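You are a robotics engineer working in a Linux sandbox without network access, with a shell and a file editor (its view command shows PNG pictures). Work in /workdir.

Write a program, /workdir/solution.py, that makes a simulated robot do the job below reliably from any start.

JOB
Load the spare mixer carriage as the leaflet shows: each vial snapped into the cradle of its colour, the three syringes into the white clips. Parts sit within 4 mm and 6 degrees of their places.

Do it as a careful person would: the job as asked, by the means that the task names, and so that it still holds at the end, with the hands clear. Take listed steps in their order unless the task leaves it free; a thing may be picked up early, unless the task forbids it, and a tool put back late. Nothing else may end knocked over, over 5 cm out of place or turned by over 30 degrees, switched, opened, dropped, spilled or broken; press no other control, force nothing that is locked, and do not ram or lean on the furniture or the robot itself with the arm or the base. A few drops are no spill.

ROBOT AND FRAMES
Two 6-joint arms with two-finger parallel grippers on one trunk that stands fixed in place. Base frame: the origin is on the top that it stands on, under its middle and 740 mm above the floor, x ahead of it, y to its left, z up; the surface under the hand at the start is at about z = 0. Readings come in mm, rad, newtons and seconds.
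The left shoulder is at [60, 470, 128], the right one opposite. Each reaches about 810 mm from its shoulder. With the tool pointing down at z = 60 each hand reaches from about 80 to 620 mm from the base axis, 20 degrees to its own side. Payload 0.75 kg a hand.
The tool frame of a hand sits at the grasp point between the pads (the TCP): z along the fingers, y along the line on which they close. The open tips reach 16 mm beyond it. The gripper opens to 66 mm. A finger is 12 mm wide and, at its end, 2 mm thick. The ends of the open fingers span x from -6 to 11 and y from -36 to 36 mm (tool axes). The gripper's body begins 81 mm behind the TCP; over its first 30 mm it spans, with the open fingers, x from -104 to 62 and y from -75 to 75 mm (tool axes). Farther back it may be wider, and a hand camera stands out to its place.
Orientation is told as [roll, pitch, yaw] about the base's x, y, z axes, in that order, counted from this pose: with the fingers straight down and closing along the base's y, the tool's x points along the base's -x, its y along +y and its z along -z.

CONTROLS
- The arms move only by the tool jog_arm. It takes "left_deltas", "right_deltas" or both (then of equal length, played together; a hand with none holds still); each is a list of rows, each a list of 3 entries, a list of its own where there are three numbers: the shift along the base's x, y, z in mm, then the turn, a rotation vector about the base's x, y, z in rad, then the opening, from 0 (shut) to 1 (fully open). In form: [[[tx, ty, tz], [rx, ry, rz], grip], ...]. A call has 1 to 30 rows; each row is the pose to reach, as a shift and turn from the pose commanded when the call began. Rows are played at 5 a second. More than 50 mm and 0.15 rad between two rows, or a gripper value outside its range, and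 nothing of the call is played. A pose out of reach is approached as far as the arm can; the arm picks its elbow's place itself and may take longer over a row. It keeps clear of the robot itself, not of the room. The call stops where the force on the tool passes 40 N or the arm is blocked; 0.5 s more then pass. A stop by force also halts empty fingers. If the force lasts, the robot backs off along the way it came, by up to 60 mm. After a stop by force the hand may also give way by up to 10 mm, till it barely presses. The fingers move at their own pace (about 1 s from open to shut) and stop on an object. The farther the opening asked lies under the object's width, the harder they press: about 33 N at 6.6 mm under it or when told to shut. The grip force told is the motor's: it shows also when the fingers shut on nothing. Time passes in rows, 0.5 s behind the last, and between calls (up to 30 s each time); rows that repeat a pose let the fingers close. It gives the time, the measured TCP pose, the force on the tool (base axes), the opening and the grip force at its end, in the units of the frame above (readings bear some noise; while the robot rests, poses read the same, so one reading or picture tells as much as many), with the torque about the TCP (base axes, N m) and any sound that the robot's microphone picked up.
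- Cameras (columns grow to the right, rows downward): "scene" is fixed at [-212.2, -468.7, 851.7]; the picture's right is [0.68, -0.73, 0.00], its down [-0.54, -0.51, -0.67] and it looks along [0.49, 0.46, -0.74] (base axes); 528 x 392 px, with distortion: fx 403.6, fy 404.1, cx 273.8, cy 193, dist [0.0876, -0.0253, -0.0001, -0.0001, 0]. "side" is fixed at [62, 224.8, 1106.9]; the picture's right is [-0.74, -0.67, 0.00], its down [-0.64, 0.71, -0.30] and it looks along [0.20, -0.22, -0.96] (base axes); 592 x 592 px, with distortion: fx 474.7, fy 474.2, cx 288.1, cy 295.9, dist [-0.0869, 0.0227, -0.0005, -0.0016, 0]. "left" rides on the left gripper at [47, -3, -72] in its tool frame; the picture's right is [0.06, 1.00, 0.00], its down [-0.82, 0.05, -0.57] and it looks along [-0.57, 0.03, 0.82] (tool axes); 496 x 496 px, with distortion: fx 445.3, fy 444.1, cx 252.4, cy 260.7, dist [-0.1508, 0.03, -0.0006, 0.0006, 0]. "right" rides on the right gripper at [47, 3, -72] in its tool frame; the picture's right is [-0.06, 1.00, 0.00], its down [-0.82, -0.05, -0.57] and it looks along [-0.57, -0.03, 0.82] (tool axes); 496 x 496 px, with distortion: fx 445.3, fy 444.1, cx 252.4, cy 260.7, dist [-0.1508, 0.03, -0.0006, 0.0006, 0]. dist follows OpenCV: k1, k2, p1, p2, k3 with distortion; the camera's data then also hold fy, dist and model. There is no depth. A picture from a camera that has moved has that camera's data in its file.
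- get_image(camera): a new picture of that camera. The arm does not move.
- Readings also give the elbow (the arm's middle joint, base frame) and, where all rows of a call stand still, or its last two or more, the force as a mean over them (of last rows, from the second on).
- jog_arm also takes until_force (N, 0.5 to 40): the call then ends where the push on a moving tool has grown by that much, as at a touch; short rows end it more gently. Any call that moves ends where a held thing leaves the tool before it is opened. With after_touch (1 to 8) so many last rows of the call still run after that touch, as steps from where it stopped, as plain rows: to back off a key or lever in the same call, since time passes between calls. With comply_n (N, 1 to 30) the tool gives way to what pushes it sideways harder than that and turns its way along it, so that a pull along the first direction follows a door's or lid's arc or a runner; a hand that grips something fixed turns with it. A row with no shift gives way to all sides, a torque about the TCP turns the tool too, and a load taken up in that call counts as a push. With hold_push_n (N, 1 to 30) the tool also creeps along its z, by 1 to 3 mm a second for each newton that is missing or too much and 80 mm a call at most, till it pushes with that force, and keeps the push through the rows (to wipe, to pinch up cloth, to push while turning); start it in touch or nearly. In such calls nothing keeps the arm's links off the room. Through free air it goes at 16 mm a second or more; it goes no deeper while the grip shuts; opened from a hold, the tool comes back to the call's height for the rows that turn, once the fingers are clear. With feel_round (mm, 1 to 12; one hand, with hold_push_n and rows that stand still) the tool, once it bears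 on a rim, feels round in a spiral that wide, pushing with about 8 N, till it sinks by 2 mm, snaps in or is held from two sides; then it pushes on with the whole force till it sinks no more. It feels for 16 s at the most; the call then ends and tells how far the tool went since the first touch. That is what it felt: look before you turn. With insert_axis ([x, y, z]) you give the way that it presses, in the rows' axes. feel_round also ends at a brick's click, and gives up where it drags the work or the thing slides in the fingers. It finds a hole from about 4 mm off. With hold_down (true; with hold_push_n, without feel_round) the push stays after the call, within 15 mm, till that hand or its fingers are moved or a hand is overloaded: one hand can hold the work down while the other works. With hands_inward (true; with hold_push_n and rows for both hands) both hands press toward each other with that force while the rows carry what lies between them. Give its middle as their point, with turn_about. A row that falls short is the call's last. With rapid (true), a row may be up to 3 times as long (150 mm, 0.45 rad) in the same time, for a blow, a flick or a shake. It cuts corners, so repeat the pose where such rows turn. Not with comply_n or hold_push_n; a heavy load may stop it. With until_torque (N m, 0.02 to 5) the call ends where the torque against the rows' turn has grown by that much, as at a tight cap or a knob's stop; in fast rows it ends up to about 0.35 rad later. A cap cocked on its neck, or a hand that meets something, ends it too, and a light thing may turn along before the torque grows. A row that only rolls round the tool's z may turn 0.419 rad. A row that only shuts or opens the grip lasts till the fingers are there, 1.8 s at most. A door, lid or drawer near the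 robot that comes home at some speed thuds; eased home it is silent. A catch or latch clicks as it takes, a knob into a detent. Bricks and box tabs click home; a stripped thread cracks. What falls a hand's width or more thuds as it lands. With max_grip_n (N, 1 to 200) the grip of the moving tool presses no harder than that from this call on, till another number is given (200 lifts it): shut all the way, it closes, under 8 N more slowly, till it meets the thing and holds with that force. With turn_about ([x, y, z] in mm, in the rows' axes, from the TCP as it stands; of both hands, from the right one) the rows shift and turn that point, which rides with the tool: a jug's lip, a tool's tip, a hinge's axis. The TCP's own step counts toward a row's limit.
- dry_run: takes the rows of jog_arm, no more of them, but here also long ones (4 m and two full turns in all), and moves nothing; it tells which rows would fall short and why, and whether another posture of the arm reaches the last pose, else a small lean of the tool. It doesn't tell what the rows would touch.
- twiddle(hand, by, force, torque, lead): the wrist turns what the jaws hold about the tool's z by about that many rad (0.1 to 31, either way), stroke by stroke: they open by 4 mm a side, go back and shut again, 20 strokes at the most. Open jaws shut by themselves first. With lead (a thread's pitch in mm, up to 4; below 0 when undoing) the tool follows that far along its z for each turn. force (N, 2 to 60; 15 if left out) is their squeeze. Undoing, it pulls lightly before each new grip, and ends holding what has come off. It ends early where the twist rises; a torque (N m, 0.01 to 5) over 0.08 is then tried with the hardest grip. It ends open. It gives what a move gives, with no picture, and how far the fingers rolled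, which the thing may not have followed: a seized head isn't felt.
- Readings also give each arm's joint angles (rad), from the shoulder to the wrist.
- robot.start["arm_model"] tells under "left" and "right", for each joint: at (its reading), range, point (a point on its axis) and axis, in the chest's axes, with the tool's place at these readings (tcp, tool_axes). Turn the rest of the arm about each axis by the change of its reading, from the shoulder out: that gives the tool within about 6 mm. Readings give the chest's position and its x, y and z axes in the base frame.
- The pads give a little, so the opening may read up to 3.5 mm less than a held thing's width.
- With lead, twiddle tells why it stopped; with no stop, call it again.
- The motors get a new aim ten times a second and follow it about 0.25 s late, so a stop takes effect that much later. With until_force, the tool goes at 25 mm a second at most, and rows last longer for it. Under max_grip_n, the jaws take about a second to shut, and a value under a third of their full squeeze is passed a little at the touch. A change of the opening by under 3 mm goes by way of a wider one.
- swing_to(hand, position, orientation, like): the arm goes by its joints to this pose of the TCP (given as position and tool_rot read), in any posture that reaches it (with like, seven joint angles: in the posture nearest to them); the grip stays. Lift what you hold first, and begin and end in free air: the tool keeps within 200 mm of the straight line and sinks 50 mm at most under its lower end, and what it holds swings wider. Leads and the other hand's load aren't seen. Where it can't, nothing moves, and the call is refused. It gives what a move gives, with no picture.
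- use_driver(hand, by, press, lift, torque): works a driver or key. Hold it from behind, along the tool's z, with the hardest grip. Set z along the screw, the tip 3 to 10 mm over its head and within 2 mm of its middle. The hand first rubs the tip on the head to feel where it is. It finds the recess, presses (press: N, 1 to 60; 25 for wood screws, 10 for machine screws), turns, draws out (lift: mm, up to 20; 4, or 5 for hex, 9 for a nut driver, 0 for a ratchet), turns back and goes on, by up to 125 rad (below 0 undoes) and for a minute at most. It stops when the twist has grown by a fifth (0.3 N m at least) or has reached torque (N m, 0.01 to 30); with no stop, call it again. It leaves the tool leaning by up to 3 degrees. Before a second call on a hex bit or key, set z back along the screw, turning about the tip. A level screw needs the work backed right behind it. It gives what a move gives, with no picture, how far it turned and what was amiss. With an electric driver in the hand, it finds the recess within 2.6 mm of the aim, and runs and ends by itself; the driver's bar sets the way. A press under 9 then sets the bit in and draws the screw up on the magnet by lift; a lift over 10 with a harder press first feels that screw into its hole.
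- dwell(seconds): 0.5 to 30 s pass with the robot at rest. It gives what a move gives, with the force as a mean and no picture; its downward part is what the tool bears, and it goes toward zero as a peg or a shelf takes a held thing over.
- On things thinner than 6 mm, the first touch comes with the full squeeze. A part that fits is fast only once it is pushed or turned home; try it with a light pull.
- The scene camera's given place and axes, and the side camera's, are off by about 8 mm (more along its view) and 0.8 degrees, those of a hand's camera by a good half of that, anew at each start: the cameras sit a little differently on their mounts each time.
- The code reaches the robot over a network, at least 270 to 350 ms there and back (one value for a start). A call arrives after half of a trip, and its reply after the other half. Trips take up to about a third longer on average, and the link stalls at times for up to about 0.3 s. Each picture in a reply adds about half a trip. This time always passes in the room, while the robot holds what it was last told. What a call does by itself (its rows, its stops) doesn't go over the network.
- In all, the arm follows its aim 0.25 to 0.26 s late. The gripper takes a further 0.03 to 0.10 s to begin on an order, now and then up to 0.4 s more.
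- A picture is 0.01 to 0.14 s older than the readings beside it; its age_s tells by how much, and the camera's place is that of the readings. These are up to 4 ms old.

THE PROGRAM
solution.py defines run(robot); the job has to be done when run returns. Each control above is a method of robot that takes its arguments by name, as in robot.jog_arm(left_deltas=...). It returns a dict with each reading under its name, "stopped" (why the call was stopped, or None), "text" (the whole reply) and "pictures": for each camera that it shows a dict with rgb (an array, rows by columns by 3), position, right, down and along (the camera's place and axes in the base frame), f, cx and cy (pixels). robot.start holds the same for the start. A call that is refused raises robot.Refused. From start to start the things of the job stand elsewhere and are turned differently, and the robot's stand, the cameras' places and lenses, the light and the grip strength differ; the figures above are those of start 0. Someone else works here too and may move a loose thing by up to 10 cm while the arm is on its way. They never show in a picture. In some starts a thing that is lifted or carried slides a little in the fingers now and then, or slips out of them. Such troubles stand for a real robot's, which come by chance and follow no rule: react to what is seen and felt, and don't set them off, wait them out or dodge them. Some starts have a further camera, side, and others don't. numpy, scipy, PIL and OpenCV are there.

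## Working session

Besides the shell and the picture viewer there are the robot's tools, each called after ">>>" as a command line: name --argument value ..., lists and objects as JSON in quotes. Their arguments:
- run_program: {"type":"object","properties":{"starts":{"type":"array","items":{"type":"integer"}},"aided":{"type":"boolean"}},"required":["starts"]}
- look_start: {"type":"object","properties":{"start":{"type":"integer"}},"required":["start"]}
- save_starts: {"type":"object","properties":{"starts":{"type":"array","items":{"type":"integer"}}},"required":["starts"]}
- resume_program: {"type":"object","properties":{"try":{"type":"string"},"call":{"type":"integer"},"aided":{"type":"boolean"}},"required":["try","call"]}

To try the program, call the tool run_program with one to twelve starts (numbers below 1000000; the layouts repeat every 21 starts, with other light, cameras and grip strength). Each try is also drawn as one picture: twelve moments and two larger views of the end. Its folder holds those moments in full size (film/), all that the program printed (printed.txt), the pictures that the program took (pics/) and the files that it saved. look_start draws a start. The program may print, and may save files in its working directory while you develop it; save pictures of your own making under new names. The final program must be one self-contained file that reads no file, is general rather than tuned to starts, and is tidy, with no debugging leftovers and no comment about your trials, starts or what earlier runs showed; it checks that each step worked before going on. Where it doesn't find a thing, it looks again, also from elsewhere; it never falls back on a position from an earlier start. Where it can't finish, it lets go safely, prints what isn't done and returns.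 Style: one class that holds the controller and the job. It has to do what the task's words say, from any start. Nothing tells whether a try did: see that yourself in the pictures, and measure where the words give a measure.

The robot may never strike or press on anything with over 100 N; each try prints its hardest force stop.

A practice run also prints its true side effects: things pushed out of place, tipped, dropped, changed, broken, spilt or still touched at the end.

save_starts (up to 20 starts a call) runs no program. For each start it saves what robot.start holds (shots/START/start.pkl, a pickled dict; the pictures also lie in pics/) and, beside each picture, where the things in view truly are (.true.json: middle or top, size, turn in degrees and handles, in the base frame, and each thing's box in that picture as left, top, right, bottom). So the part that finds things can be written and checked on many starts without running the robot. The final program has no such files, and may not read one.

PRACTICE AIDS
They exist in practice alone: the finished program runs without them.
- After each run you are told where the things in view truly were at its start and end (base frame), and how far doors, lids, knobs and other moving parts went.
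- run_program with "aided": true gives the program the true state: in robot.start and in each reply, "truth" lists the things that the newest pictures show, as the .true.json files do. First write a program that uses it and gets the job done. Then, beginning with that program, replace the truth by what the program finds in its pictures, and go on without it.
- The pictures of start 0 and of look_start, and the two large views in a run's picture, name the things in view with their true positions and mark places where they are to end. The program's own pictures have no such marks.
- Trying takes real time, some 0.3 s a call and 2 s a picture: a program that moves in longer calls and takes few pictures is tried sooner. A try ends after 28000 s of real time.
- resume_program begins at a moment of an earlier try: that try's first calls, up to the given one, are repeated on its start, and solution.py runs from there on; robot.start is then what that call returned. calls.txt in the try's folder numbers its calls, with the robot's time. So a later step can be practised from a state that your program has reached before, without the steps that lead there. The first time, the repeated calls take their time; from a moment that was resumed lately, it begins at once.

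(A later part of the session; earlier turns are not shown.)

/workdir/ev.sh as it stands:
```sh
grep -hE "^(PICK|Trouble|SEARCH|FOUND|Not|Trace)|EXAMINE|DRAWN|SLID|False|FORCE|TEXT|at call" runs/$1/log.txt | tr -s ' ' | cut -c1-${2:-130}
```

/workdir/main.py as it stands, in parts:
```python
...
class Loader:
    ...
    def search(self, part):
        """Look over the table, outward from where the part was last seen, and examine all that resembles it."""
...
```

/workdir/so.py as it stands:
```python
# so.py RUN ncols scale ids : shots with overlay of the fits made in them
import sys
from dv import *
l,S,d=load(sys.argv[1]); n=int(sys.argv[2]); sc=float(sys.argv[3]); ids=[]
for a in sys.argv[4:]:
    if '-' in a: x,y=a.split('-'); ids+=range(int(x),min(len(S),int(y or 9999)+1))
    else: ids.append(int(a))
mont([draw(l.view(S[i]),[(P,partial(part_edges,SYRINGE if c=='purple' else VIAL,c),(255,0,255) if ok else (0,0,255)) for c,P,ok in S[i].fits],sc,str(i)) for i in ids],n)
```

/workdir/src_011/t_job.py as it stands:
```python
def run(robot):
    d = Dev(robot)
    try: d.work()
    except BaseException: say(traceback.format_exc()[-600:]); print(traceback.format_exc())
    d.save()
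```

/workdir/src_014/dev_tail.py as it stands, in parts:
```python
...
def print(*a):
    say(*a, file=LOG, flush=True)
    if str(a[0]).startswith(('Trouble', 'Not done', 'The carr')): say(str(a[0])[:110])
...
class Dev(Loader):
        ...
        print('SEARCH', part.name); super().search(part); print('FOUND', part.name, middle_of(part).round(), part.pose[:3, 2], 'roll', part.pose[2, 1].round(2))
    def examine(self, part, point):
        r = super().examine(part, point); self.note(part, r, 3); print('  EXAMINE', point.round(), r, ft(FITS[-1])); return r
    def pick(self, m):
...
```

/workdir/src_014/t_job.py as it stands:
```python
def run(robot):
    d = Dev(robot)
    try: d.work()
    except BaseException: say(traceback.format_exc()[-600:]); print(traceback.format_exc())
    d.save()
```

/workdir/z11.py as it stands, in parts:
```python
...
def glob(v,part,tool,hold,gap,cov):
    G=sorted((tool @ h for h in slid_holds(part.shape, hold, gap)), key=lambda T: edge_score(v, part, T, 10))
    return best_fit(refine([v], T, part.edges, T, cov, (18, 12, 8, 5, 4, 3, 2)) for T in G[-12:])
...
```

>>> run_program --starts '[29,33,34,35,36,39]'

```text
start 29: the program ran to its end; ended at 737 s after 330 calls; force stops 0; side effects: none; picture: runs/015_start29/film.png
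truly, at the start (base frame, mm): green-capped vial middle [361.0, 386.0, 55.0], turned 121.0 degrees; yellow-capped vial middle [101.0, 260.0, 55.0], turned -179.0 degrees; red-capped vial middle [120.0, 149.0, 55.0], turned 142.0 degrees; blue-capped vial middle [212.0, 391.0, 55.0], turned -154.0 degrees; diluent syringe middle [105.0, -210.0, 9.0], turned -59.0 degrees; diluent syringe middle [344.0, -341.0, 9.0], turned -74.0 degrees; diluent syringe middle [244.0, -460.0, 9.0], turned -81.0 degrees; yellow cradle left clip middle [266.0, 133.0, 82.0], turned to -0.0 degrees (shut 0.0, open 14.0); yellow cradle right clip middle [266.0, 79.0, 82.0], turned to -0.0 degrees (shut 0.0, open 14.0); green cradle right clip middle [266.0, 156.0, 82.0], turned to -0.0 degrees (shut 0.0, open 14.0); red cradle left clip middle [266.0, 56.0, 82.0], turned to -0.0 degrees (shut 0.0, open 14.0); blue cradle right clip middle [266.0, -75.0, 82.0], turned to -0.0 degrees (shut 0.0, open 14.0); carriage second clip right jaw middle [203.0, -174.0, 68.0], turned to -0.0 degrees (shut 0.0, open 14.0); carriage third clip left jaw middle [203.0, -204.0, 68.0], turned to -0.0 degrees (shut 0.0, open 14.0); carriage second clip left jaw middle [203.0, -154.0, 68.0], turned to -0.0 degrees (shut 0.0, open 14.0); green cradle left clip middle [266.0, 210.0, 82.0], turned to -0.0 degrees (shut 0.0, open 14.0)
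truly, at the end (base frame, mm): green-capped vial middle [227.0, 183.0, 74.0], turned 90.0 degrees; yellow-capped vial middle [227.0, 106.0, 75.0], turned 90.0 degrees; red-capped vial middle [227.0, 29.0, 74.0], turned -90.0 degrees; blue-capped vial middle [227.0, -48.0, 74.0], turned -90.0 degrees; diluent syringe middle [234.0, -114.0, 71.0], turned -90.0 degrees; diluent syringe middle [235.0, -164.0, 71.0], turned -90.0 degrees; diluent syringe middle [235.0, -214.0, 71.0], turned -90.0 degrees; green cradle left clip middle [266.0, 210.0, 82.0], turned to -0.0 degrees (shut 0.0, open 14.0); carriage third clip right jaw middle [203.0, -224.0, 68.0], turned to -0.0 degrees (shut 0.0, open 14.0); carriage third clip left jaw middle [203.0, -204.0, 68.0], turned to -0.0 degrees (shut 0.0, open 14.0)
truly, parts that move: yellow cradle left clip turns from 0 (shut) to 14 (open) degrees: -0 at the start, -0 to 5.2 on the way, -0 at the end; yellow cradle right clip turns from 0 (shut) to 14 (open) degrees: -0 at the start, -0 to 5.8 on the way, -0 at the end; green cradle right clip turns from 0 (shut) to 14 (open) degrees: -0 at the start, -0 to 4.8 on the way, -0 at the end; red cradle left clip turns from 0 (shut) to 14 (open) degrees: -0 at the start, -0 to 5.3 on the way, -0 at the end; blue cradle right clip turns from 0 (shut) to 14 (open) degrees: -0 at the start, -0 to 4.6 on the way, -0 at the end; carriage second clip right jaw turns from 0 (shut) to 14 (open) degrees: -0 at the start, -0 to 0.4 on the way, -0 at the end; carriage third clip left jaw turns from 0 (shut) to 14 (open) degrees: -0 at the start, -0 to 1 on the way, -0 at the end; carriage second clip left jaw turns from 0 (shut) to 14 (open) degrees: -0 at the start, -0 to 3.7 on the way,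 -0 at the end
The carriage is loaded.

start 33: the program ran to its end; ended at 380 s after 154 calls; force stops 0; side effects: none; picture: runs/015_start33/film.png
truly, at the start (base frame, mm): green-capped vial middle [261.0, 287.0, 55.0], turned -98.0 degrees; yellow-capped vial middle [245.0, 20.0, 55.0], turned 145.0 degrees; red-capped vial middle [436.0, 79.0, 55.0], turned -137.0 degrees; blue-capped vial middle [467.0, 340.0, 55.0], turned -109.0 degrees; diluent syringe middle [257.0, -277.0, 9.0], turned -100.0 degrees; diluent syringe middle [365.0, -351.0, 9.0], turned -84.0 degrees; diluent syringe middle [414.0, -449.0, 9.0], turned -79.0 degrees; yellow cradle right clip middle [366.0, 79.0, 82.0], turned to -0.0 degrees (shut 0.0, open 14.0); red cradle left clip middle [366.0, 56.0, 82.0], turned to -0.0 degrees (shut 0.0, open 14.0); yellow cradle left clip middle [366.0, 133.0, 82.0], turned to -0.0 degrees (shut 0.0, open 14.0); red cradle right clip middle [366.0, 2.0, 82.0], turned to -0.0 degrees (shut 0.0, open 14.0); carriage third clip right jaw middle [303.0, -224.0, 68.0], turned to -0.0 degrees (shut 0.0, open 14.0); carriage third clip left jaw middle [303.0, -204.0, 68.0], turned to -0.0 degrees (shut 0.0, open 14.0); carriage second clip right jaw middle [303.0, -174.0, 68.0], turned to -0.0 degrees (shut 0.0, open 14.0); green cradle right clip middle [366.0, 156.0, 82.0], turned to -0.0 degrees (shut 0.0, open 14.0); blue cradle left clip middle [366.0, -21.0, 82.0], turned to -0.0 degrees (shut 0.0, open 14.0)
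truly, at the end (base frame, mm): green-capped vial middle [327.0, 183.0, 74.0], turned 90.0 degrees; yellow-capped vial middle [327.0, 106.0, 74.0], turned -90.0 degrees; red-capped vial middle [436.0, 55.0, 55.0], turned -140.0 degrees; blue-capped vial middle [467.0, 340.0, 55.0], turned -109.0 degrees; diluent syringe middle [257.0, -277.0, 9.0], turned -100.0 degrees; diluent syringe middle [365.0, -351.0, 9.0], turned -84.0 degrees; diluent syringe middle [414.0, -449.0, 9.0], turned -79.0 degrees; green cradle right clip middle [366.0, 156.0, 82.0], turned to -0.0 degrees (shut 0.0, open 14.0); yellow cradle left clip middle [366.0, 133.0, 82.0], turned to -0.0 degrees (shut 0.0, open 14.0); green cradle left clip middle [366.0, 210.0, 82.0], turned to -0.0 degrees (shut 0.0, open 14.0); yellow cradle right clip middle [366.0, 79.0, 82.0], turned to -0.0 degrees (shut 0.0, open 14.0); red cradle left clip middle [366.0, 56.0, 82.0], turned to -0.0 degrees (shut 0.0, open 14.0); red cradle right clip middle [366.0, 2.0, 82.0], turned to -0.0 degrees (shut 0.0, open 14.0); blue cradle left clip middle [366.0, -21.0, 82.0], turned to -0.0 degrees (shut 0.0, open 14.0); blue cradle right clip middle [366.0, -75.0, 82.0], turned to -0.0 degrees (shut 0.0, open 14.0); carriage first clip left jaw middle [303.0, -104.0, 68.0], turned to -0.0 degrees (shut 0.0, open 14.0)
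truly, parts that move: yellow cradle right clip turns from 0 (shut) to 14 (open) degrees: -0 at the start, -0 to 4.2 on the way, -0 at the end; red cradle left clip turns from 0 (shut) to 14 (open) degrees: -0 at the start, -0 to -0 on the way, -0 at the end; yellow cradle left clip turns from 0 (shut) to 14 (open) degrees: -0 at the start, -0 to 3.9 on the way, -0 at the end; red cradle right clip turns from 0 (shut) to 14 (open) degrees: -0 at the start, -0 to -0 on the way, -0 at the end; carriage third clip right jaw turns from 0 (shut) to 14 (open) degrees: -0 at the start, -0 to -0 on the way, -0 at the end; carriage third clip left jaw turns from 0 (shut) to 14 (open) degrees: -0 at the start, -0 to -0 on the way, -0 at the end; carriage second clip right jaw turns from 0 (shut) to 14 (open) degrees: -0 at the start, -0 to -0 on the way, -0 at the end; green cradle right clip turns from 0 (shut) to 14 (open) degrees: -0 at the start, -0 to 4.5 on the way, -0 at the end
Trouble: the left arm was stopped in row 8 (left hand): the held thing left the tool; the commanded pose is no
 review
    self.search(part)
    ~~~~~~~~~~~^^^^^^
  File "solution.py", line 1647, in search
    print('SEARCH', part.name); super().search(part); print('FOUND', part.name, middle_of(part).round(), part.pose[:3, 2], 'roll', part.pose[2, 1].round(2))
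                                ~~~~~~~~~~~~~~^^^^^^
  File "solution.py", line 1234, in search
    if self.examine(part, point, hints):
       ~~~~~~~~~~~~^^^^^^^^^^^^^^^^^^^^
TypeError: Dev.examine() takes 3 positional arguments but 4 were given

 review
    self.search(part)
    ~~~~~~~~~~~^^^^^^
  File "solution.py", line 1647, in search
    print('SEARCH', part.name); super().search(part); print('FOUND', part.name, middle_of(part).round(), part.pose[:3, 2], 'roll', part.pose[2, 1].round(2))
                                ~~~~~~~~~~~~~~^^^^^^
  File "solution.py", line 1234, in search
    if self.examine(part, point, hints):
       ~~~~~~~~~~~~^^^^^^^^^^^^^^^^^^^^
TypeError: Dev.examine() takes 3 positional arguments but 4 were given

 line 1525, in advance
    self.review(due)
    ~~~~~~~~~~~^^^^^
  File "solution.py", line 1204, in review
    self.search(part)
    ~~~~~~~~~~~^^^^^^
  File "solution.py", line 1647, in search
    print('SEARCH', part.name); super().search(part); print('FOUND', part.name, middle_of(part).round(), part.pose[:3, 2], 'roll', part.pose[2, 1].round(2))
                                ~~~~~~~~~~~~~~^^^^^^
  File "solution.py", line 1234, in search
    if self.examine(part, point, hints):
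       ~~~~~~~~~~~~^^^^^^^^^^^^^^^^^^^^
TypeError: Dev.examine() takes 3 positional arguments but 4 were given

start 34: the program ran to its end; ended at 899 s after 394 calls; force stops 0; side effects: none; picture: runs/015_start34/film.png
truly, at the start (base frame, mm): green-capped vial middle [176.0, 328.0, 55.0], turned -61.0 degrees; yellow-capped vial middle [421.0, 356.0, 55.0], turned -92.0 degrees; red-capped vial middle [130.0, 86.0, 55.0], turned 39.0 degrees; blue-capped vial middle [280.0, 358.0, 55.0], turned 86.0 degrees; diluent syringe middle [221.0, -222.0, 9.0], turned -80.0 degrees; diluent syringe middle [392.0, -295.0, 9.0], turned -107.0 degrees; diluent syringe middle [155.0, -353.0, 9.0], turned -98.0 degrees; red cradle left clip middle [316.0, 106.0, 82.0], turned to -0.0 degrees (shut 0.0, open 14.0); yellow cradle right clip middle [316.0, 129.0, 82.0], turned to -0.0 degrees (shut 0.0, open 14.0); red cradle right clip middle [316.0, 52.0, 82.0], turned to -0.0 degrees (shut 0.0, open 14.0); blue cradle left clip middle [316.0, 29.0, 82.0], turned to -0.0 degrees (shut 0.0, open 14.0); yellow cradle left clip middle [316.0, 183.0, 82.0], turned to -0.0 degrees (shut 0.0, open 14.0); green cradle right clip middle [316.0, 206.0, 82.0], turned to -0.0 degrees (shut 0.0, open 14.0); blue cradle right clip middle [316.0, -25.0, 82.0], turned to -0.0 degrees (shut 0.0, open 14.0); carriage third clip right jaw middle [253.0, -174.0, 68.0], turned to -0.0 degrees (shut 0.0, open 14.0); carriage third clip left jaw middle [253.0, -154.0, 68.0], turned to -0.0 degrees (shut 0.0, open 14.0)
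truly, at the end (base frame, mm): green-capped vial middle [276.0, 233.0, 74.0], turned 90.0 degrees; yellow-capped vial middle [277.0, 156.0, 74.0], turned -90.0 degrees; red-capped vial middle [277.0, 79.0, 75.0], turned -90.0 degrees; blue-capped vial middle [277.0, 2.0, 74.0], turned -90.0 degrees; diluent syringe middle [285.0, -164.0, 71.0], turned -90.0 degrees; diluent syringe middle [286.0, -64.0, 71.0], turned -90.0 degrees; diluent syringe middle [285.0, -114.0, 71.0], turned -90.0 degrees; green cradle left clip middle [316.0, 260.0, 82.0], turned to -0.0 degrees (shut 0.0, open 14.0); green cradle right clip middle [316.0, 206.0, 82.0], turned to -0.0 degrees (shut 0.0, open 14.0)
truly, parts that move: red cradle left clip turns from 0 (shut) to 14 (open) degrees: -0 at the start, -0 to 6.6 on the way, -0 at the end; yellow cradle right clip turns from 0 (shut) to 14 (open) degrees: -0 at the start, -0 to 3.5 on the way, -0 at the end; red cradle right clip turns from 0 (shut) to 14 (open) degrees: -0 at the start, -0 to 4.2 on the way, -0 at the end; blue cradle left clip turns from 0 (shut) to 14 (open) degrees: -0 at the start, -0 to 5.6 on the way, -0 at the end; yellow cradle left clip turns from 0 (shut) to 14 (open) degrees: -0 at the start, -0 to 5 on the way, -0 at the end; green cradle right clip turns from 0 (shut) to 14 (open) degrees: -0 at the start, -0 to 3.4 on the way, -0 at the end; blue cradle right clip turns from 0 (shut) to 14 (open) degrees: -0 at the start, -0 to 4 on the way, -0 at the end; carriage third clip right jaw turns from 0 (shut) to 14 (open) degrees: -0 at the start, -0 to 2.8 on the way, -0 at the end
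Trouble: the green vial has slid too far in the fingers
The carriage is loaded.

start 35: the program ran to its end; ended at 917 s after 415 calls; force stops 0; side effects: none; picture: runs/015_start35/film.png
truly, at the start (base frame, mm): green-capped vial middle [465.0, 486.0, 55.0], turned 62.0 degrees; yellow-capped vial middle [465.0, 41.0, 55.0], turned -69.0 degrees; red-capped vial middle [358.0, 337.0, 55.0], turned 169.0 degrees; blue-capped vial middle [526.0, 238.0, 55.0], turned 113.0 degrees; diluent syringe middle [480.0, -116.0, 9.0], turned -53.0 degrees; diluent syringe middle [315.0, -276.0, 9.0], turned -71.0 degrees; diluent syringe middle [487.0, -336.0, 9.0], turned -114.0 degrees; green cradle right clip middle [416.0, 206.0, 82.0], turned to -0.0 degrees (shut 0.0, open 14.0); green cradle left clip middle [416.0, 260.0, 82.0], turned to -0.0 degrees (shut 0.0, open 14.0); yellow cradle left clip middle [416.0, 183.0, 82.0], turned to -0.0 degrees (shut 0.0, open 14.0); yellow cradle right clip middle [416.0, 129.0, 82.0], turned to -0.0 degrees (shut 0.0, open 14.0); red cradle left clip middle [416.0, 106.0, 82.0], turned to -0.0 degrees (shut 0.0, open 14.0); red cradle right clip middle [416.0, 52.0, 82.0], turned to -0.0 degrees (shut 0.0, open 14.0); blue cradle left clip middle [416.0, 29.0, 82.0], turned to -0.0 degrees (shut 0.0, open 14.0); blue cradle right clip middle [416.0, -25.0, 82.0], turned to -0.0 degrees (shut 0.0, open 14.0); carriage first clip left jaw middle [353.0, -54.0, 68.0], turned to -0.0 degrees (shut 0.0, open 14.0)
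truly, at the end (base frame, mm): green-capped vial middle [377.0, 233.0, 74.0], turned -90.0 degrees; yellow-capped vial middle [377.0, 156.0, 75.0], turned 90.0 degrees; red-capped vial middle [377.0, 79.0, 74.0], turned 90.0 degrees; blue-capped vial middle [377.0, 2.0, 75.0], turned 90.0 degrees; diluent syringe middle [385.0, -164.0, 71.0], turned -90.0 degrees; diluent syringe middle [386.0, -114.0, 71.0], turned -90.0 degrees; diluent syringe middle [385.0, -64.0, 71.0], turned -90.0 degrees; green cradle left clip middle [416.0, 260.0, 82.0], turned to -0.0 degrees (shut 0.0, open 14.0)
truly, parts that move: green cradle right clip turns from 0 (shut) to 14 (open) degrees: -0 at the start, -0 to 4.3 on the way, -0 at the end; green cradle left clip turns from 0 (shut) to 14 (open) degrees: -0 at the start, -0 to 4.6 on the way, -0 at the end; yellow cradle left clip turns from 0 (shut) to 14 (open) degrees: -0 at the start, -0 to 6.8 on the way, -0 at the end; yellow cradle right clip turns from 0 (shut) to 14 (open) degrees: -0 at the start, -0 to 3.9 on the way, -0 at the end; red cradle left clip turns from 0 (shut) to 14 (open) degrees: -0 at the start, -0 to 3.8 on the way, -0 at the end; red cradle right clip turns from 0 (shut) to 14 (open) degrees: -0 at the start, -0 to 2.6 on the way, -0 at the end; blue cradle left clip turns from 0 (shut) to 14 (open) degrees: -0 at the start, -0 to 7 on the way, -0 at the end; blue cradle right clip turns from 0 (shut) to 14 (open) degrees: -0 at the start, -0 to 3.5 on the way, -0 at the end
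The carriage is loaded.

start 36: the program ran to its end; ended at 773 s after 344 calls; force stops 0; side effects: none; picture: runs/015_start36/film.png
truly, at the start (base frame, mm): green-capped vial middle [566.0, 407.0, 55.0], turned -67.0 degrees; yellow-capped vial middle [459.0, 245.0, 55.0], turned 61.0 degrees; red-capped vial middle [462.0, 156.0, 55.0], turned -7.0 degrees; blue-capped vial middle [201.0, 260.0, 55.0], turned 75.0 degrees; diluent syringe middle [497.0, -297.0, 9.0], turned -81.0 degrees; diluent syringe middle [295.0, -335.0, 9.0], turned -67.0 degrees; diluent syringe middle [516.0, -426.0, 9.0], turned -54.0 degrees; carriage first clip left jaw middle [353.0, -154.0, 68.0], turned to -0.0 degrees (shut 0.0, open 14.0); carriage first clip right jaw middle [353.0, -174.0, 68.0], turned to -0.0 degrees (shut 0.0, open 14.0); carriage second clip left jaw middle [353.0, -204.0, 68.0], turned to -0.0 degrees (shut 0.0, open 14.0); blue cradle right clip middle [416.0, -125.0, 82.0], turned to -0.0 degrees (shut 0.0, open 14.0); blue cradle left clip middle [416.0, -71.0, 82.0], turned to -0.0 degrees (shut 0.0, open 14.0); carriage second clip right jaw middle [353.0, -224.0, 68.0], turned to -0.0 degrees (shut 0.0, open 14.0); red cradle right clip middle [416.0, -48.0, 82.0], turned to -0.0 degrees (shut 0.0, open 14.0); carriage third clip left jaw middle [353.0, -254.0, 68.0], turned to -0.0 degrees (shut 0.0, open 14.0); red cradle left clip middle [416.0, 6.0, 82.0], turned to -0.0 degrees (shut 0.0, open 14.0)
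truly, at the end (base frame, mm): green-capped vial middle [377.0, 133.0, 74.0], turned -90.0 degrees; yellow-capped vial middle [377.0, 56.0, 74.0], turned -90.0 degrees; red-capped vial middle [377.0, -21.0, 74.0], turned 90.0 degrees; blue-capped vial middle [376.0, -98.0, 75.0], turned -90.0 degrees; diluent syringe middle [384.0, -214.0, 71.0], turned -90.0 degrees; diluent syringe middle [385.0, -264.0, 71.0], turned -90.0 degrees; diluent syringe middle [384.0, -164.0, 71.0], turned -90.0 degrees; carriage third clip right jaw middle [353.0, -274.0, 68.0], turned to -0.0 degrees (shut 0.0, open 14.0); carriage third clip left jaw middle [353.0, -254.0, 68.0], turned to -0.0 degrees (shut 0.0, open 14.0); carriage second clip right jaw middle [353.0, -224.0, 68.0], turned to -0.0 degrees (shut 0.0, open 14.0); carriage second clip left jaw middle [353.0, -204.0, 68.0], turned to -0.0 degrees (shut 0.0, open 14.0)
truly, parts that move: carriage first clip left jaw turns from 0 (shut) to 14 (open) degrees: -0 at the start, -0 to 0.2 on the way, -0 at the end; carriage first clip right jaw turns from 0 (shut) to 14 (open) degrees: -0 at the start, -0 to -0 on the way, -0 at the end; carriage second clip left jaw turns from 0 (shut) to 14 (open) degrees: -0 at the start, -0 to 1.3 on the way, -0 at the end; blue cradle right clip turns from 0 (shut) to 14 (open) degrees: -0 at the start, -0 to 5.4 on the way, -0 at the end; blue cradle left clip turns from 0 (shut) to 14 (open) degrees: -0 at the start, -0 to 6.4 on the way, -0 at the end; carriage second clip right jaw turns from 0 (shut) to 14 (open) degrees: -0 at the start, -0 to 0.8 on the way, -0 at the end; red cradle right clip turns from 0 (shut) to 14 (open) degrees: -0 at the start, -0 to 2.9 on the way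, -0 at the end; carriage third clip left jaw turns from 0 (shut) to 14 (open) degrees: -0 at the start, -0 to 0.4 on the way, -0 at the end
The carriage is loaded.

start 39: the program ran to its end; ended at 871 s after 397 calls; force stops 0; side effects: none; picture: runs/015_start39/film.png
truly, at the start (base frame, mm): green-capped vial middle [92.0, 167.0, 55.0], turned 172.0 degrees; yellow-capped vial middle [410.0, 322.0, 55.0], turned -149.0 degrees; red-capped vial middle [312.0, 216.0, 55.0], turned -94.0 degrees; blue-capped vial middle [217.0, 374.0, 55.0], turned -127.0 degrees; diluent syringe middle [263.0, -196.0, 9.0], turned -83.0 degrees; diluent syringe middle [281.0, -257.0, 9.0], turned -91.0 degrees; diluent syringe middle [320.0, -333.0, 9.0], turned -102.0 degrees; red cradle right clip middle [266.0, 102.0, 82.0], turned to -0.0 degrees (shut 0.0, open 14.0); blue cradle left clip middle [266.0, 79.0, 82.0], turned to -0.0 degrees (shut 0.0, open 14.0); red cradle left clip middle [266.0, 156.0, 82.0], turned to -0.0 degrees (shut 0.0, open 14.0); yellow cradle right clip middle [266.0, 179.0, 82.0], turned to -0.0 degrees (shut 0.0, open 14.0); blue cradle right clip middle [266.0, 25.0, 82.0], turned to -0.0 degrees (shut 0.0, open 14.0); yellow cradle left clip middle [266.0, 233.0, 82.0], turned to -0.0 degrees (shut 0.0, open 14.0); green cradle right clip middle [266.0, 256.0, 82.0], turned to -0.0 degrees (shut 0.0, open 14.0); carriage third clip right jaw middle [203.0, -124.0, 68.0], turned to -0.0 degrees (shut 0.0, open 14.0); carriage third clip left jaw middle [203.0, -104.0, 68.0], turned to -0.0 degrees (shut 0.0, open 14.0)
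truly, at the end (base frame, mm): green-capped vial middle [227.0, 283.0, 74.0], turned 90.0 degrees; yellow-capped vial middle [227.0, 206.0, 74.0], turned 90.0 degrees; red-capped vial middle [227.0, 129.0, 74.0], turned -90.0 degrees; blue-capped vial middle [225.0, 52.0, 74.0], turned 90.0 degrees; diluent syringe middle [234.0, -114.0, 71.0], turned -90.0 degrees; diluent syringe middle [235.0, -64.0, 71.0], turned -90.0 degrees; diluent syringe middle [235.0, -14.0, 71.0], turned -90.0 degrees; green cradle left clip middle [266.0, 310.0, 82.0], turned to -0.0 degrees (shut 0.0, open 14.0); green cradle right clip middle [266.0, 256.0, 82.0], turned to -0.0 degrees (shut 0.0, open 14.0); yellow cradle left clip middle [266.0, 233.0, 82.0], turned to -0.0 degrees (shut 0.0, open 14.0); yellow cradle right clip middle [266.0, 179.0, 82.0], turned to -0.0 degrees (shut 0.0, open 14.0)
truly, parts that move: red cradle right clip turns from 0 (shut) to 14 (open) degrees: -0 at the start, -0 to 2.5 on the way, -0 at the end; blue cradle left clip turns from 0 (shut) to 14 (open) degrees: -0 at the start, -0 to 6.6 on the way, -0 at the end; red cradle left clip turns from 0 (shut) to 14 (open) degrees: -0 at the start, -0 to 4.7 on the way, -0 at the end; yellow cradle right clip turns from 0 (shut) to 14 (open) degrees: -0 at the start, -0 to 6 on the way, -0 at the end; blue cradle right clip turns from 0 (shut) to 14 (open) degrees: -0 at the start, -0 to 5.8 on the way, -0 at the end; yellow cradle left clip turns from 0 (shut) to 14 (open) degrees: -0 at the start, -0 to 6.4 on the way, -0 at the end; green cradle right clip turns from 0 (shut) to 14 (open) degrees: -0 at the start, -0 to 7.4 on the way, -0 at the end; carriage third clip right jaw turns from 0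 (shut) to 14 (open) degrees: -0 at the start, -0 to 4.8 on the way, -0 at the end
The carriage is loaded.
```

```bash
cd /workdir; sed -i 's/def examine(self, part, point):/def examine(self, part, point, hints):/; s/super().examine(part, point);/super().examine(part, point, hints);/' src/dev_tail.py; ./mk.sh t_job.py; for s in 29 33 34 35 36 39; do echo == $s; ./ev.sh 015_start$s 120 | grep -v "click" | grep -v Traceback; done
```

```text
== 29
PICK green vial [356. 390. 55.] left seat 4 20 0.0 open 66.0 room 40 17 score -10 call 74 shot 33
PICK yellow vial [ 99. 263. 55.] left seat 4 20 0.0 open 66.0 room 28 22 score -10 call 110 shot 42
PICK red vial [119. 153. 55.] left seat 0 28 0.0 open 66.0 room 31 61 score -3 call 145 shot 50
PICK blue vial [208. 394. 55.] left seat 0 35 0.0 open 66.0 room 16 47 score -11 call 175 shot 57
PICK syringe [ 110. -206. 8.] right seat 28 0 0 open 40.0 room 21 58 score -4 call 212 shot 65
 DRAWN [-18. -8. 1.]
PICK syringe [ 349. -334. 8.] right seat 28 0 0 open 40.0 room 35 59 score -8 call 245 shot 72
 hold True sh 0.46 pt 0.61 su 117 [-1.4 0.3 0.9 0.5 -0.5 9.2] SLID seat 51.2
PICK syringe [ 250. -454. 8.] right seat 28 0 0 open 40.0 room 10 58 score -19 call 278 shot 80
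 hold True sh 0.46 pt 0.60 su 117 [ 3.1 0.3 0.2 0.3 0.8 -6.2] SLID seat 48.3
== 33
PICK green vial [256. 285. 55.] left seat 0 28 0.0 open 66.0 room 39 72 score -3 call 75 shot 34
PICK yellow vial [238. 18. 55.] left seat 0 28 0.0 open 66.0 room 10 64 score -15 call 106 shot 42
 DRAWN [-15. 41. 0.]
 hold True sh 0.56 pt 0.72 su 130 [ 6.1 0.1 1.8 0.1 2.3 -0. ] SLID seat 43.8
PICK red vial [429. 74. 55.] left seat 0 35 0.0 open 66.0 room 14 69 score -10 call 141 shot 50
 at call 150 shot 52 [array([438., 70., 222.])]
Trouble: the left arm was stopped in row 8 (left hand): the held thing left the tool; the commanded pose is now the meas
SEARCH red vial
== 34
PICK green vial [184. 328. 55.] left seat 0 28 0.0 open 66.0 room 16 54 score -7 call 75 shot 34
 hold True sh 0.61 pt 0.65 su 74 [ 2.1 -0.2 -53.9 -0.1 -0.3 0. ] SLID seat 67.4
 at call 86 shot 37 [array([287., 234., 125.])]
Trouble: the green vial has slid too far in the fingers
PICK green vial [145. 223. 55.] left seat 0 28 0.0 open 66.0 room 40 54 score -2 call 105 shot 43
PICK yellow vial [428. 355. 55.] left seat 0 28 0.0 open 66.0 room 40 35 score -3 call 137 shot 51
PICK red vial [138. 86. 55.] left seat 0 28 0.0 open 66.0 room 46 70 score -3 call 168 shot 58
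PICK blue vial [288. 358. 55.] left seat 0 28 0.0 open 66.0 room 43 65 score -2 call 198 shot 65
PICK syringe [ 402. -298. 8.] right seat 28 0 0 open 40.0 room 58 52 score -1 call 236 shot 74
PICK syringe [ 164. -354. 8.] right [ 325. -340.] -25 0 0 open 40.0 room 23 56 score -21 call 268 shot 82
 hold False sh 0.30 pt 0.28 su 66 [0. 0. 0. 0. 0. 0.] seat 225.5
 hold False sh 0.41 pt 0.29 su 86 [0. 0. 0. 0. 0. 0.] seat 229.9
PICK syringe [ 299. -340. 8.] right seat 28 0 0 open 40.0 room 58 53 score -1 call 291 shot 88
 hold True sh 0.39 pt 0.51 su 98 [ 1.1 0.1 -1.8 0.1 -0.7 8.7] SLID seat 52.0
PICK syringe [ 231. -221. 8.] right [ 285. -300.] 94 0 0 open 40.0 room 42 42 score -18 call 322 shot 95
 hold True sh 0.45 pt 0.79 su 31 [15.7 -0.3 4. -0.1 -5.6 -0. ] SLID seat 141.2
 hold True sh 0.49 pt 0.75 su 32 [-4.6 1.4 -0.9 0.6 1.8 -0. ] SLID seat 148.2
PICK syringe [ 262. -302. 8.] right seat 28 0 0 open 40.0 room 46 54 score -1 call 342 shot 100
== 35
PICK green vial [457. 485. 55.] left seat 0 28 0.0 open 66.0 room 41 32 score -4 call 74 shot 33
PICK yellow vial [457. 41. 55.] left [180. 100.] 59 65 0.0 open 66.0 room 22 85 score -23 call 109 shot 43
 DRAWN [12. 9. 1.]
PICK yellow vial [181. 101. 55.] left seat 0 28 0.0 open 66.0 room 41 71 score -2 call 130 shot 49
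PICK red vial [351. 337. 55.] left seat 0 28 0.0 open 66.0 room 40 68 score -2 call 162 shot 57
PICK blue vial [518. 238. 55.] left seat 0 28 0.0 open 66.0 room 28 61 score -4 call 193 shot 64
PICK syringe [ 482. -337. 8.] right seat 28 0 0 open 40.0 room 54 44 score -1 call 231 shot 73
PICK syringe [ 310. -274. 8.] right seat 28 0 0 open 40.0 room 35 47 score -2 call 267 shot 81
PICK syringe [ 474. -115. 8.] right seat 28 0 0 open 40.0 room 1 48 score -60 call 298 shot 88
 DRAWN [45. 26. 5.]
 hold True sh 0.49 pt 0.62 su 124 [ 3.7 -0.1 -1.9 -0.3 -1.9 3.3] SLID seat 46.7
PICK syringe [ 383. -113. 74.] right seat 28 0 0 open 30.0 room 53 47 score -2 call 345 shot 102
== 36
PICK green vial [564. 407. 55.] left seat 0 28 0.0 open 66.0 room 42 40 score -2 call 72 shot 32
PICK yellow vial [456. 246. 55.] left seat 0 28 0.0 open 66.0 room 43 66 score -2 call 105 shot 41
PICK red vial [459. 157. 55.] left [460. 300.] 24 90 0.0 open 66.0 room 14 66 score -21 call 136 shot 49
 DRAWN [12. 10. 0.]
PICK red vial [459. 301. 55.] left seat 0 28 0.0 open 66.0 room 45 58 score -2 call 159 shot 55
PICK blue vial [198. 262. 55.] right seat 0 28 0.0 open 66.0 room 56 67 score -6 call 190 shot 62
PICK syringe [ 517. -423. 8.] right seat 28 0 0 open 40.0 room 50 48 score -1 call 230 shot 71
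PICK syringe [ 498. -295. 8.] right seat 28 0 0 open 40.0 room 22 49 score -7 call 265 shot 79
 DRAWN [-8. -6. 0.]
PICK syringe [ 295. -333. 8.] right seat 28 15 0 open 40.0 room 21 62 score -12 call 297 shot 86
== 39
PICK green vial [ 96. 164. 55.] left seat 0 28 0.0 open 66.0 room 41 22 score -5 call 73 shot 33
PICK yellow vial [412. 320. 55.] left seat 0 28 0.0 open 66.0 room 42 42 score -2 call 106 shot 42
PICK red vial [314. 213. 55.] left seat -2 45 0.0 open 66.0 room 13 76 score -15 call 139 shot 50
 DRAWN [8. 2. 2.]
PICK blue vial [220. 371. 55.] left seat 0 28 0.0 open 66.0 room 12 67 score -10 call 169 shot 57
PICK syringe [ 326. -337. 8.] right seat 28 0 0 open 40.0 room 29 53 score -3 call 209 shot 66
PICK syringe [ 287. -260. 8.] right seat 28 0 0 open 40.0 room 20 56 score -4 call 239 shot 74
PICK syringe [ 270. -199. 8.] right seat 28 0 -10 open 28.0 room 18 63 score -18 call 268 shot 81
PICK syringe [241. -69. 68.] right seat 28 0 0 open 30.0 room 53 56 score -2 call 321 shot 97
PICK syringe [241. -19. 69.] right seat 28 0 0 open 30.0 room 49 53 score -2 call 358 shot 109
```

```bash
cd /workdir; grep -n -A200 "PICK syringe \[ 326" runs/015_start39/log.txt | tr -s ' ' | grep -E "PICK|SEAT|hold|press|TEXT" | cut -c1-170; echo; grep -n -A200 "PICK syringe \[ 474" runs/015_start35/log.txt | tr -s ' ' | grep -E "PICK|syringe.*SEAT|hold|press|TEXT" | cut -c1-170
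```

```text
255:PICK syringe [ 326. -337. 8.] right seat 28 0 0 open 40.0 room 29 53 score -3 call 209 shot 66
266- hold True sh 0.49 pt 0.67 su 130 [-0.7 0.1 -0. 0.1 -0.5 0.5] seat 53.0
269- hold True sh 0.48 pt 0.65 su 129 [-0.3 0.1 -0.1 0.1 0.2 0.4] seat 17.6
273- press (0, 0, -8) [-0.6 -0.4 -0.1]
275- hold True sh 0.52 pt 0.60 su 140 [-0. 0. -0. 0.1 -0.4 -0.7] seat 0.7
277- press (0, 0, -6) [-0.9 0.1 -0. ]
281- resight syringe True sh 0.62 pt 0.73 su 185 moved [ 1.1 -0.8 0.2 -0.4 -0. 2.2] SEAT [ 1. -0.7 1.2 -0.3 -0.1 2.2] 1.7
288-PICK syringe [ 287. -260. 8.] right seat 28 0 0 open 40.0 room 20 56 score -4 call 239 shot 74
299- hold True sh 0.49 pt 0.69 su 135 [ 0.7 0.1 0.3 0.1 -0.7 1. ] seat 52.6
303- hold True sh 0.49 pt 0.71 su 134 [-0.3 0.1 -0.1 0.1 0.1 -1. ] seat 17.3
307- press (0, 0, -8) [-0.9 -0.5 -0.2]
309- hold True sh 0.50 pt 0.58 su 135 [-0.1 0. -0. 0.1 -0.2 -0.5] seat 1.1
311- press (0, 0, -6) [-0.7 0.1 0. ]
315- resight syringe True sh 0.60 pt 0.69 su 181 moved [ 1.1 -0.7 0.7 -0.2 -0.2 3.3] SEAT [ 1.1 -0.9 1.4 -0.4 -0.2 3.3] 2.2
319-PICK syringe [ 270. -199. 8.] right seat 28 0 -10 open 28.0 room 18 63 score -18 call 268 shot 81
330- hold True sh 0.48 pt 0.66 su 132 [ 0.6 0. -1.5 0.2 -0.3 1.3] seat 50.6
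333- hold True sh 0.47 pt 0.56 su 128 [-0.2 -0.1 -0. -0.1 0.2 -3.7] seat 17.0
337- hold True sh 0.46 pt 0.57 su 126 [ 0.4 -0.1 0. -0.1 -0.2 2.5] seat 16.6
343- hold True sh 0.46 pt 0.57 su 126 [ 0. 0.1 0. 0.1 -0.1 2. ] seat 17.3
347- press (0, 0, -8) [-0.6 -0.2 -1.1]
349- hold True sh 0.48 pt 0.60 su 132 [-0.2 -0.1 -0. -0.3 -0.8 -1.2] seat 1.0
351- press (0, 0, -6) [-0.9 0.3 -0.4]
355- resight syringe True sh 0.62 pt 0.73 su 178 moved [ 0.4 -0.1 1.2 0.3 -0.5 -1.6] SEAT [ 0.8 0.4 1.1 0.2 -0.2 -1.5] 1.4
358- resight syringe True sh 0.63 pt 0.75 su 180 moved [ 0.5 -0.2 0. 0. -0.1 -0.9] SEAT [ 1.3 0.2 1.1 0.2 -0.3 -2.3] 1.7
361- resight syringe True sh 0.61 pt 0.70 su 183 moved [ 0. 0.1 0.1 -0. -0.1 0.7] SEAT [ 1.1 -0.8 1.5 -0.5 -0.2 4. ] 2.7
364- resight syringe True sh 0.63 pt 0.74 su 190 moved [ 0.3 0. 0. -0. -0.1 1.2] SEAT [ 1.3 -0.7 1.2 -0.3 -0.2 3.5] 2.3
367- resight blue vial True sh 0.72 pt 0.96 su 223 moved [ 0.3 -0.2 -0.3 0.1 -0. 0. ] SEAT [ 0.1 0.1 1.6 0.2 -0.5 -0.2] 1.6
370- resight red vial True sh 0.68 pt 0.94 su 212 moved [-0.5 -1.9 -0.6 -0.2 0.2 -0. ] SEAT [-0.9 -1.5 -0.8 -0. -0. 0.1] 1.9
374- resight yellow vial True sh 0.67 pt 0.89 su 208 moved [ 0.2 -0.2 0.1 -0. 0. -0. ] SEAT [-0.4 0.2 -0.3 0.1 -0.2 -0.1] 0.5
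377- resight green vial True sh 0.69 pt 0.96 su 213 moved [ 0.2 0.3 0. 0. -0.1 0. ] SEAT [ 0.5 0.4 0. 0.1 -0.5 0.1] 0.6
380- resight syringe True sh 0.56 pt 0.73 su 208 moved [ 1.2 1.5 -0.5 -0.2 0.5 0.1] SEAT [ 2.2 0.8 1.1 -0.7 0.3 4.1] 2.8
381-PICK syringe [241. -69. 68.] right seat 28 0 0 open 30.0 room 53 56 score -2 call 321 shot 97
385- resight syringe True sh 0.60 pt 0.70 su 182 moved [-1.5 -1.4 0.1 0.3 -0.4 0.4] SEAT [ 0.9 -0.8 1.2 -0.4 -0.1 4.5] 3.0
388- resight syringe True sh 0.56 pt 0.62 su 167 moved [-0.2 -0.3 -0. -0.1 -0.1 0.1] SEAT [ 0.7 -1.1 1.2 -0.5 -0.2 4.6] 3.1
391- hold True sh 0.47 pt 0.55 su 127 [-1.5 -0. 0.2 -0.1 0.1 -2. ] seat 1.8
393- press (0, 0, -6) [-0.5 0.3 0.2]
397- resight syringe True sh 0.63 pt 0.70 su 179 moved [ 1. 1.1 0.6 -0.2 -0.1 -2.1] SEAT [ 0.9 0. 0.8 -0.2 -0.1 -2.4] 1.6
400- resight syringe True sh 0.63 pt 0.72 su 178 moved [-0.5 0.2 0. -0.1 0.1 -0.3] SEAT [ 0.7 0.4 1.1 0.1 -0.1 -2.6] 1.7
403- resight syringe True sh 0.63 pt 0.69 su 177 moved [-0.1 -0.2 -0. 0. -0. -0.9] SEAT [ 0.8 -0.2 0.8 -0.2 -0.1 -3.4] 2.2
406- resight syringe True sh 0.62 pt 0.71 su 187 moved [-0.3 -0.1 0.1 -0.1 0.1 0.6] SEAT [ 1. -0.8 1.3 -0.4 -0.1 4.1] 2.7
409- resight blue vial True sh 0.73 pt 0.97 su 227 moved [-0.2 -0.4 0.2 -0.1 0. -0. ] SEAT [-0. -0.3 1.8 0.1 -0.4 -0.2] 1.8
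412- resight red vial True sh 0.68 pt 0.90 su 215 moved [ 0.2 0.9 -0. 0.1 -0. 0. ] SEAT [-0.6 -0.6 -0.8 0.1 -0.1 0.1] 1.2
416- resight yellow vial True sh 0.68 pt 0.92 su 212 moved [-0.2 0.2 -0. -0.1 0.1 -0. ] SEAT [-0.6 0.4 -0.3 0.1 -0.1 -0.1] 0.8
419- resight green vial True sh 0.70 pt 0.98 su 217 moved [ 0.1 -0.3 -0.2 -0.1 -0.2 -0. ] SEAT [ 0.6 0.1 -0.2 0. -0.7 0.1] 0.6
422- resight syringe True sh 0.60 pt 0.76 su 229 moved [ 1.1 1.5 -0.6 -0. 0.6 0.3] SEAT [ 1.9 0.8 0.7 -0.4 0.5 4.4] 3.0
423-PICK syringe [241. -19. 69.] right seat 28 0 0 open 30.0 room 49 53 score -2 call 358 shot 109
427- resight syringe True sh 0.62 pt 0.73 su 186 moved [-1.1 -1.5 0.6 0.1 -0.6 0. ] SEAT [ 1. -0.8 1.3 -0.2 -0.1 4.5] 3.0
432- resight syringe True sh 0.56 pt 0.60 su 171 moved [-0. 0.7 0.2 -0.1 -0.2 -0.5] SEAT [ 0.9 -0.1 1.5 -0.3 -0.4 3.9] 2.6
435- hold True sh 0.49 pt 0.58 su 132 [-1. -0.1 -0.2 -0.3 0.1 -0.9] seat 2.1
437- press (0, 0, -6) [ 0.1 -0.1 -0. ]
441- resight syringe True sh 0.64 pt 0.74 su 190 moved [ 1.6 -0.1 1.3 -0.2 -0.5 2.9] SEAT [ 1.4 -0.4 0.4 -0.1 -0.2 2.9] 1.9
444- resight syringe True sh 0.63 pt 0.73 su 178 moved [ 0.1 -0.3 -0.4 0.1 0. -0.1] SEAT [ 0.8 0.2 0.7 0.2 -0.1 -2.7] 1.8
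447- resight syringe True sh 0.63 pt 0.69 su 175 moved [ 0.3 -0. 0. -0. -0. -0.3] SEAT [ 1.1 -0.2 0.8 -0.2 -0.1 -3.6] 2.4
450- resight syringe True sh 0.63 pt 0.72 su 188 moved [-0.3 0.8 0. -0.1 0. 0.7] SEAT [ 1. 0.4 0.4 -0.1 -0.2 3.6] 2.4
453- resight blue vial True sh 0.74 pt 0.97 su 229 moved [ 0.2 0.8 -0.1 0.1 -0.1 0. ] SEAT [ 0.1 0.5 1.6 0.2 -0.5 -0.2] 1.7

353:PICK syringe [ 474. -115. 8.] right seat 28 0 0 open 40.0 room 1 48 score -60 call 298 shot 88
366- hold True sh 0.49 pt 0.62 su 124 [ 3.7 -0.1 -1.9 -0.3 -1.9 3.3] SLID seat 46.7
370- hold True sh 0.50 pt 0.63 su 127 [-0.1 0. -0. 0. 0. 0.1] seat 16.4
374- press (0, 0, -8) [ 0.7 0.1 -0.6]
376- hold True sh 0.49 pt 0.64 su 125 [ 0.1 0.1 -0. 0.1 -0.4 -0.6] seat 1.0
378- press (0, 0, -6) [ 0.3 -0.2 -0.3]
382- resight syringe True sh 0.59 pt 0.72 su 160 moved [ 0.5 -0.7 0.1 -0.1 0.1 0.8] SEAT [ 0.7 -0.4 -0.4 -0. 0.2 0.8] 0.9
385- resight syringe True sh 0.58 pt 0.72 su 158 moved [ 0.1 -0.3 -0. -0. -0.1 0.7] SEAT [ 0.8 -0.7 -0.4 -0. 0.1 1.5] 1.1
388- resight syringe True sh 0.34 pt 0.61 su 91 moved [ 3.1 1.7 -2.6 -0.4 0.7 0.2] SEAT [ 3.9 1.7 -1.4 0. 0.8 0.5] 4.5
391- resight syringe True sh 0.59 pt 0.71 su 160 moved [ 0.2 0.1 0.1 -0.1 -0.1 -0.8] SEAT [ 0.8 -0.3 0.6 -0. 0.1 -2.2] 1.5
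407- resight syringe True sh 0.52 pt 0.75 su 192 moved [-9.9 -4.6 -0.5 -3.7 6. -4.3] SEAT [-6. -3. -1.7 -3.7 6.8 -3.7] 6.9
408-PICK syringe [ 383. -113. 74.] right seat 28 0 0 open 30.0 room 53 47 score -2 call 345 shot 102
412- resight syringe True sh 0.58 pt 0.70 su 162 moved [-1.8 -1.5 0.4 -0.2 0.3 -1.9] SEAT [-7.8 -4.3 -1. -4. 7. -5.7] 9.0
415- resight syringe True sh 0.53 pt 0.66 su 148 moved [-0.1 0.3 -0.4 -0. 0. -1.7] SEAT [-8. -4.1 -1.4 -4.2 7. -7.4] 9.1
420- hold True sh 0.52 pt 0.64 su 130 [ 0.6 -0.2 1.1 -0.6 -0.3 -0.7] seat 49.4
423- hold True sh 0.49 pt 0.63 su 126 [-0.2 0.1 -0.1 0.1 0.1 -2.1] seat 18.2
427- hold True sh 0.50 pt 0.64 su 129 [-0. 0. 0. 0. 0. 0.9] seat 16.5
430- press (0, 0, -8) [ 0.5 -0. -0.7]
432- hold True sh 0.47 pt 0.62 su 123 [-0.4 0.1 -0.1 0.2 0. -1.2] seat 1.0
434- press (0, 0, -6) [ 0.5 0. -0.2]
438- resight syringe True sh 0.60 pt 0.73 su 163 moved [ 0.7 1.3 0.7 0.1 -0. 0. ] SEAT [ 0.9 0. -1. 0.4 0.1 -0.7] 1.3
441- resight syringe True sh 0.59 pt 0.72 su 161 moved [-0.3 0.1 -0.1 0.1 -0. 0.4] SEAT [ 0.4 -0.6 -0.5 0.1 0.1 2. ] 1.3
444- resight syringe True sh 0.59 pt 0.73 su 158 moved [-0.1 -0.4 -0.2 -0.1 0.1 0.3] SEAT [ 0.8 -0.3 -1.2 0.3 0.2 -0.4] 1.5
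447- resight syringe True sh 0.58 pt 0.70 su 158 moved [ 0.3 -0.2 -0.1 0. 0. -0.4] SEAT [ 1.1 -0.5 0.5 0. 0.1 -2.6] 1.7
467- resight syringe True sh 0.59 pt 0.74 su 159 moved [ 0.2 0.2 0.2 -0.1 0. 0.1] SEAT [ 0.6 -0.4 -0.3 -0. 0.1 2. ] 1.4
470- resight syringe True sh 0.60 pt 0.73 su 164 moved [ 0.3 1.4 1.2 0. -0.4 0. ] SEAT [ 1.2 1.1 -0. 0.3 -0.2 -0.4] 1.6
473- resight syringe True sh 0.59 pt 0.71 su 161 moved [-0.2 0.2 -0. -0.1 0. -0.4] SEAT [ 0.9 -0.3 0.4 -0. 0.1 -3. ] 2.0
```

```bash
cd /workdir; cat > z14.py <<'E'
import glob,re,sys,numpy as np
for f in sorted(sum((glob.glob(f'runs/{p}*/log.txt') for p in sys.argv[1:]),[])):
    R={'vial':[],'syringe':[]}; roll=[]
    for l in open(f):
        m=re.search(r'resight .*?(vial|syringe) True sh (\S+) pt (\S+) su (\d+).*SEAT \[(.*)\] (\S+)',l)
        if m and float(m[6])<3.2:
            R[m[1]].append((float(m[2]),float(m[3])))
            if m[1]=='syringe': roll.append(float(m[5].split()[-1]))
    if R['syringe']: print(f[5:-8],*[f'{k} sh {np.min(v,0)[0]:.2f}/{np.median(v,0)[0]:.2f} pt {np.min(v,0)[1]:.2f}' for k,v in R.items()],roll[:8])
E
python3 z14.py 012 013 015
```

```text
013_start10 vial sh 0.61/0.67 pt 0.80 syringe sh 0.60/0.61 pt 0.73 [-0.6, 1.6, 1.9, 2.3, 2.2, -1.0]
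013_start11 vial sh 0.68/0.69 pt 0.88 syringe sh 0.58/0.60 pt 0.72 [0.4, -0.7, -0.6, -0.7, -0.2, 1.6]
013_start16 vial sh 0.69/0.72 pt 0.94 syringe sh 0.58/0.59 pt 0.74 [0.5, -0.4, -0.9, -1.2, 0.8, 0.6]
013_start17 vial sh 0.66/0.67 pt 0.86 syringe sh 0.59/0.60 pt 0.71 [-0.3, 0.5, 0.2, 0.3, 1.2, 0.0]
013_start25 vial sh 0.64/0.71 pt 0.91 syringe sh 0.59/0.60 pt 0.74 [0.6, -1.8, 0.5, 0.2, -2.6, 0.8]
013_start7 vial sh 0.65/0.71 pt 0.90 syringe sh 0.56/0.58 pt 0.69 [0.1, 0.3, -3.0, 1.0, 0.5, -3.6, 1.1, 1.0]
015_start29 vial sh 0.65/0.71 pt 0.91 syringe sh 0.55/0.57 pt 0.65 [0.0, 0.9, 0.1, 0.4, 1.2, 0.3]
015_start34 vial sh 0.61/0.63 pt 0.81 syringe sh 0.51/0.52 pt 0.60 [0.4, 2.0, 0.0, 0.2, 3.3, 1.1]
015_start35 vial sh 0.66/0.67 pt 0.87 syringe sh 0.58/0.59 pt 0.70 [-1.4, 0.3, 0.8, 1.5, -2.2, -0.7, 2.0, -0.4]
015_start36 vial sh 0.66/0.71 pt 0.85 syringe sh 0.57/0.58 pt 0.67 [0.3, -1.0, -0.4, -0.9, -1.5, 1.0]
015_start39 vial sh 0.67/0.69 pt 0.89 syringe sh 0.56/0.62 pt 0.60 [2.2, 3.3, -1.5, -2.3, 4.0, 3.5, 4.1, 4.5]
```

```bash
cd /workdir; python3 so.py 015_start39 3 1.3 89 90 91
```

```text
(no output)
```

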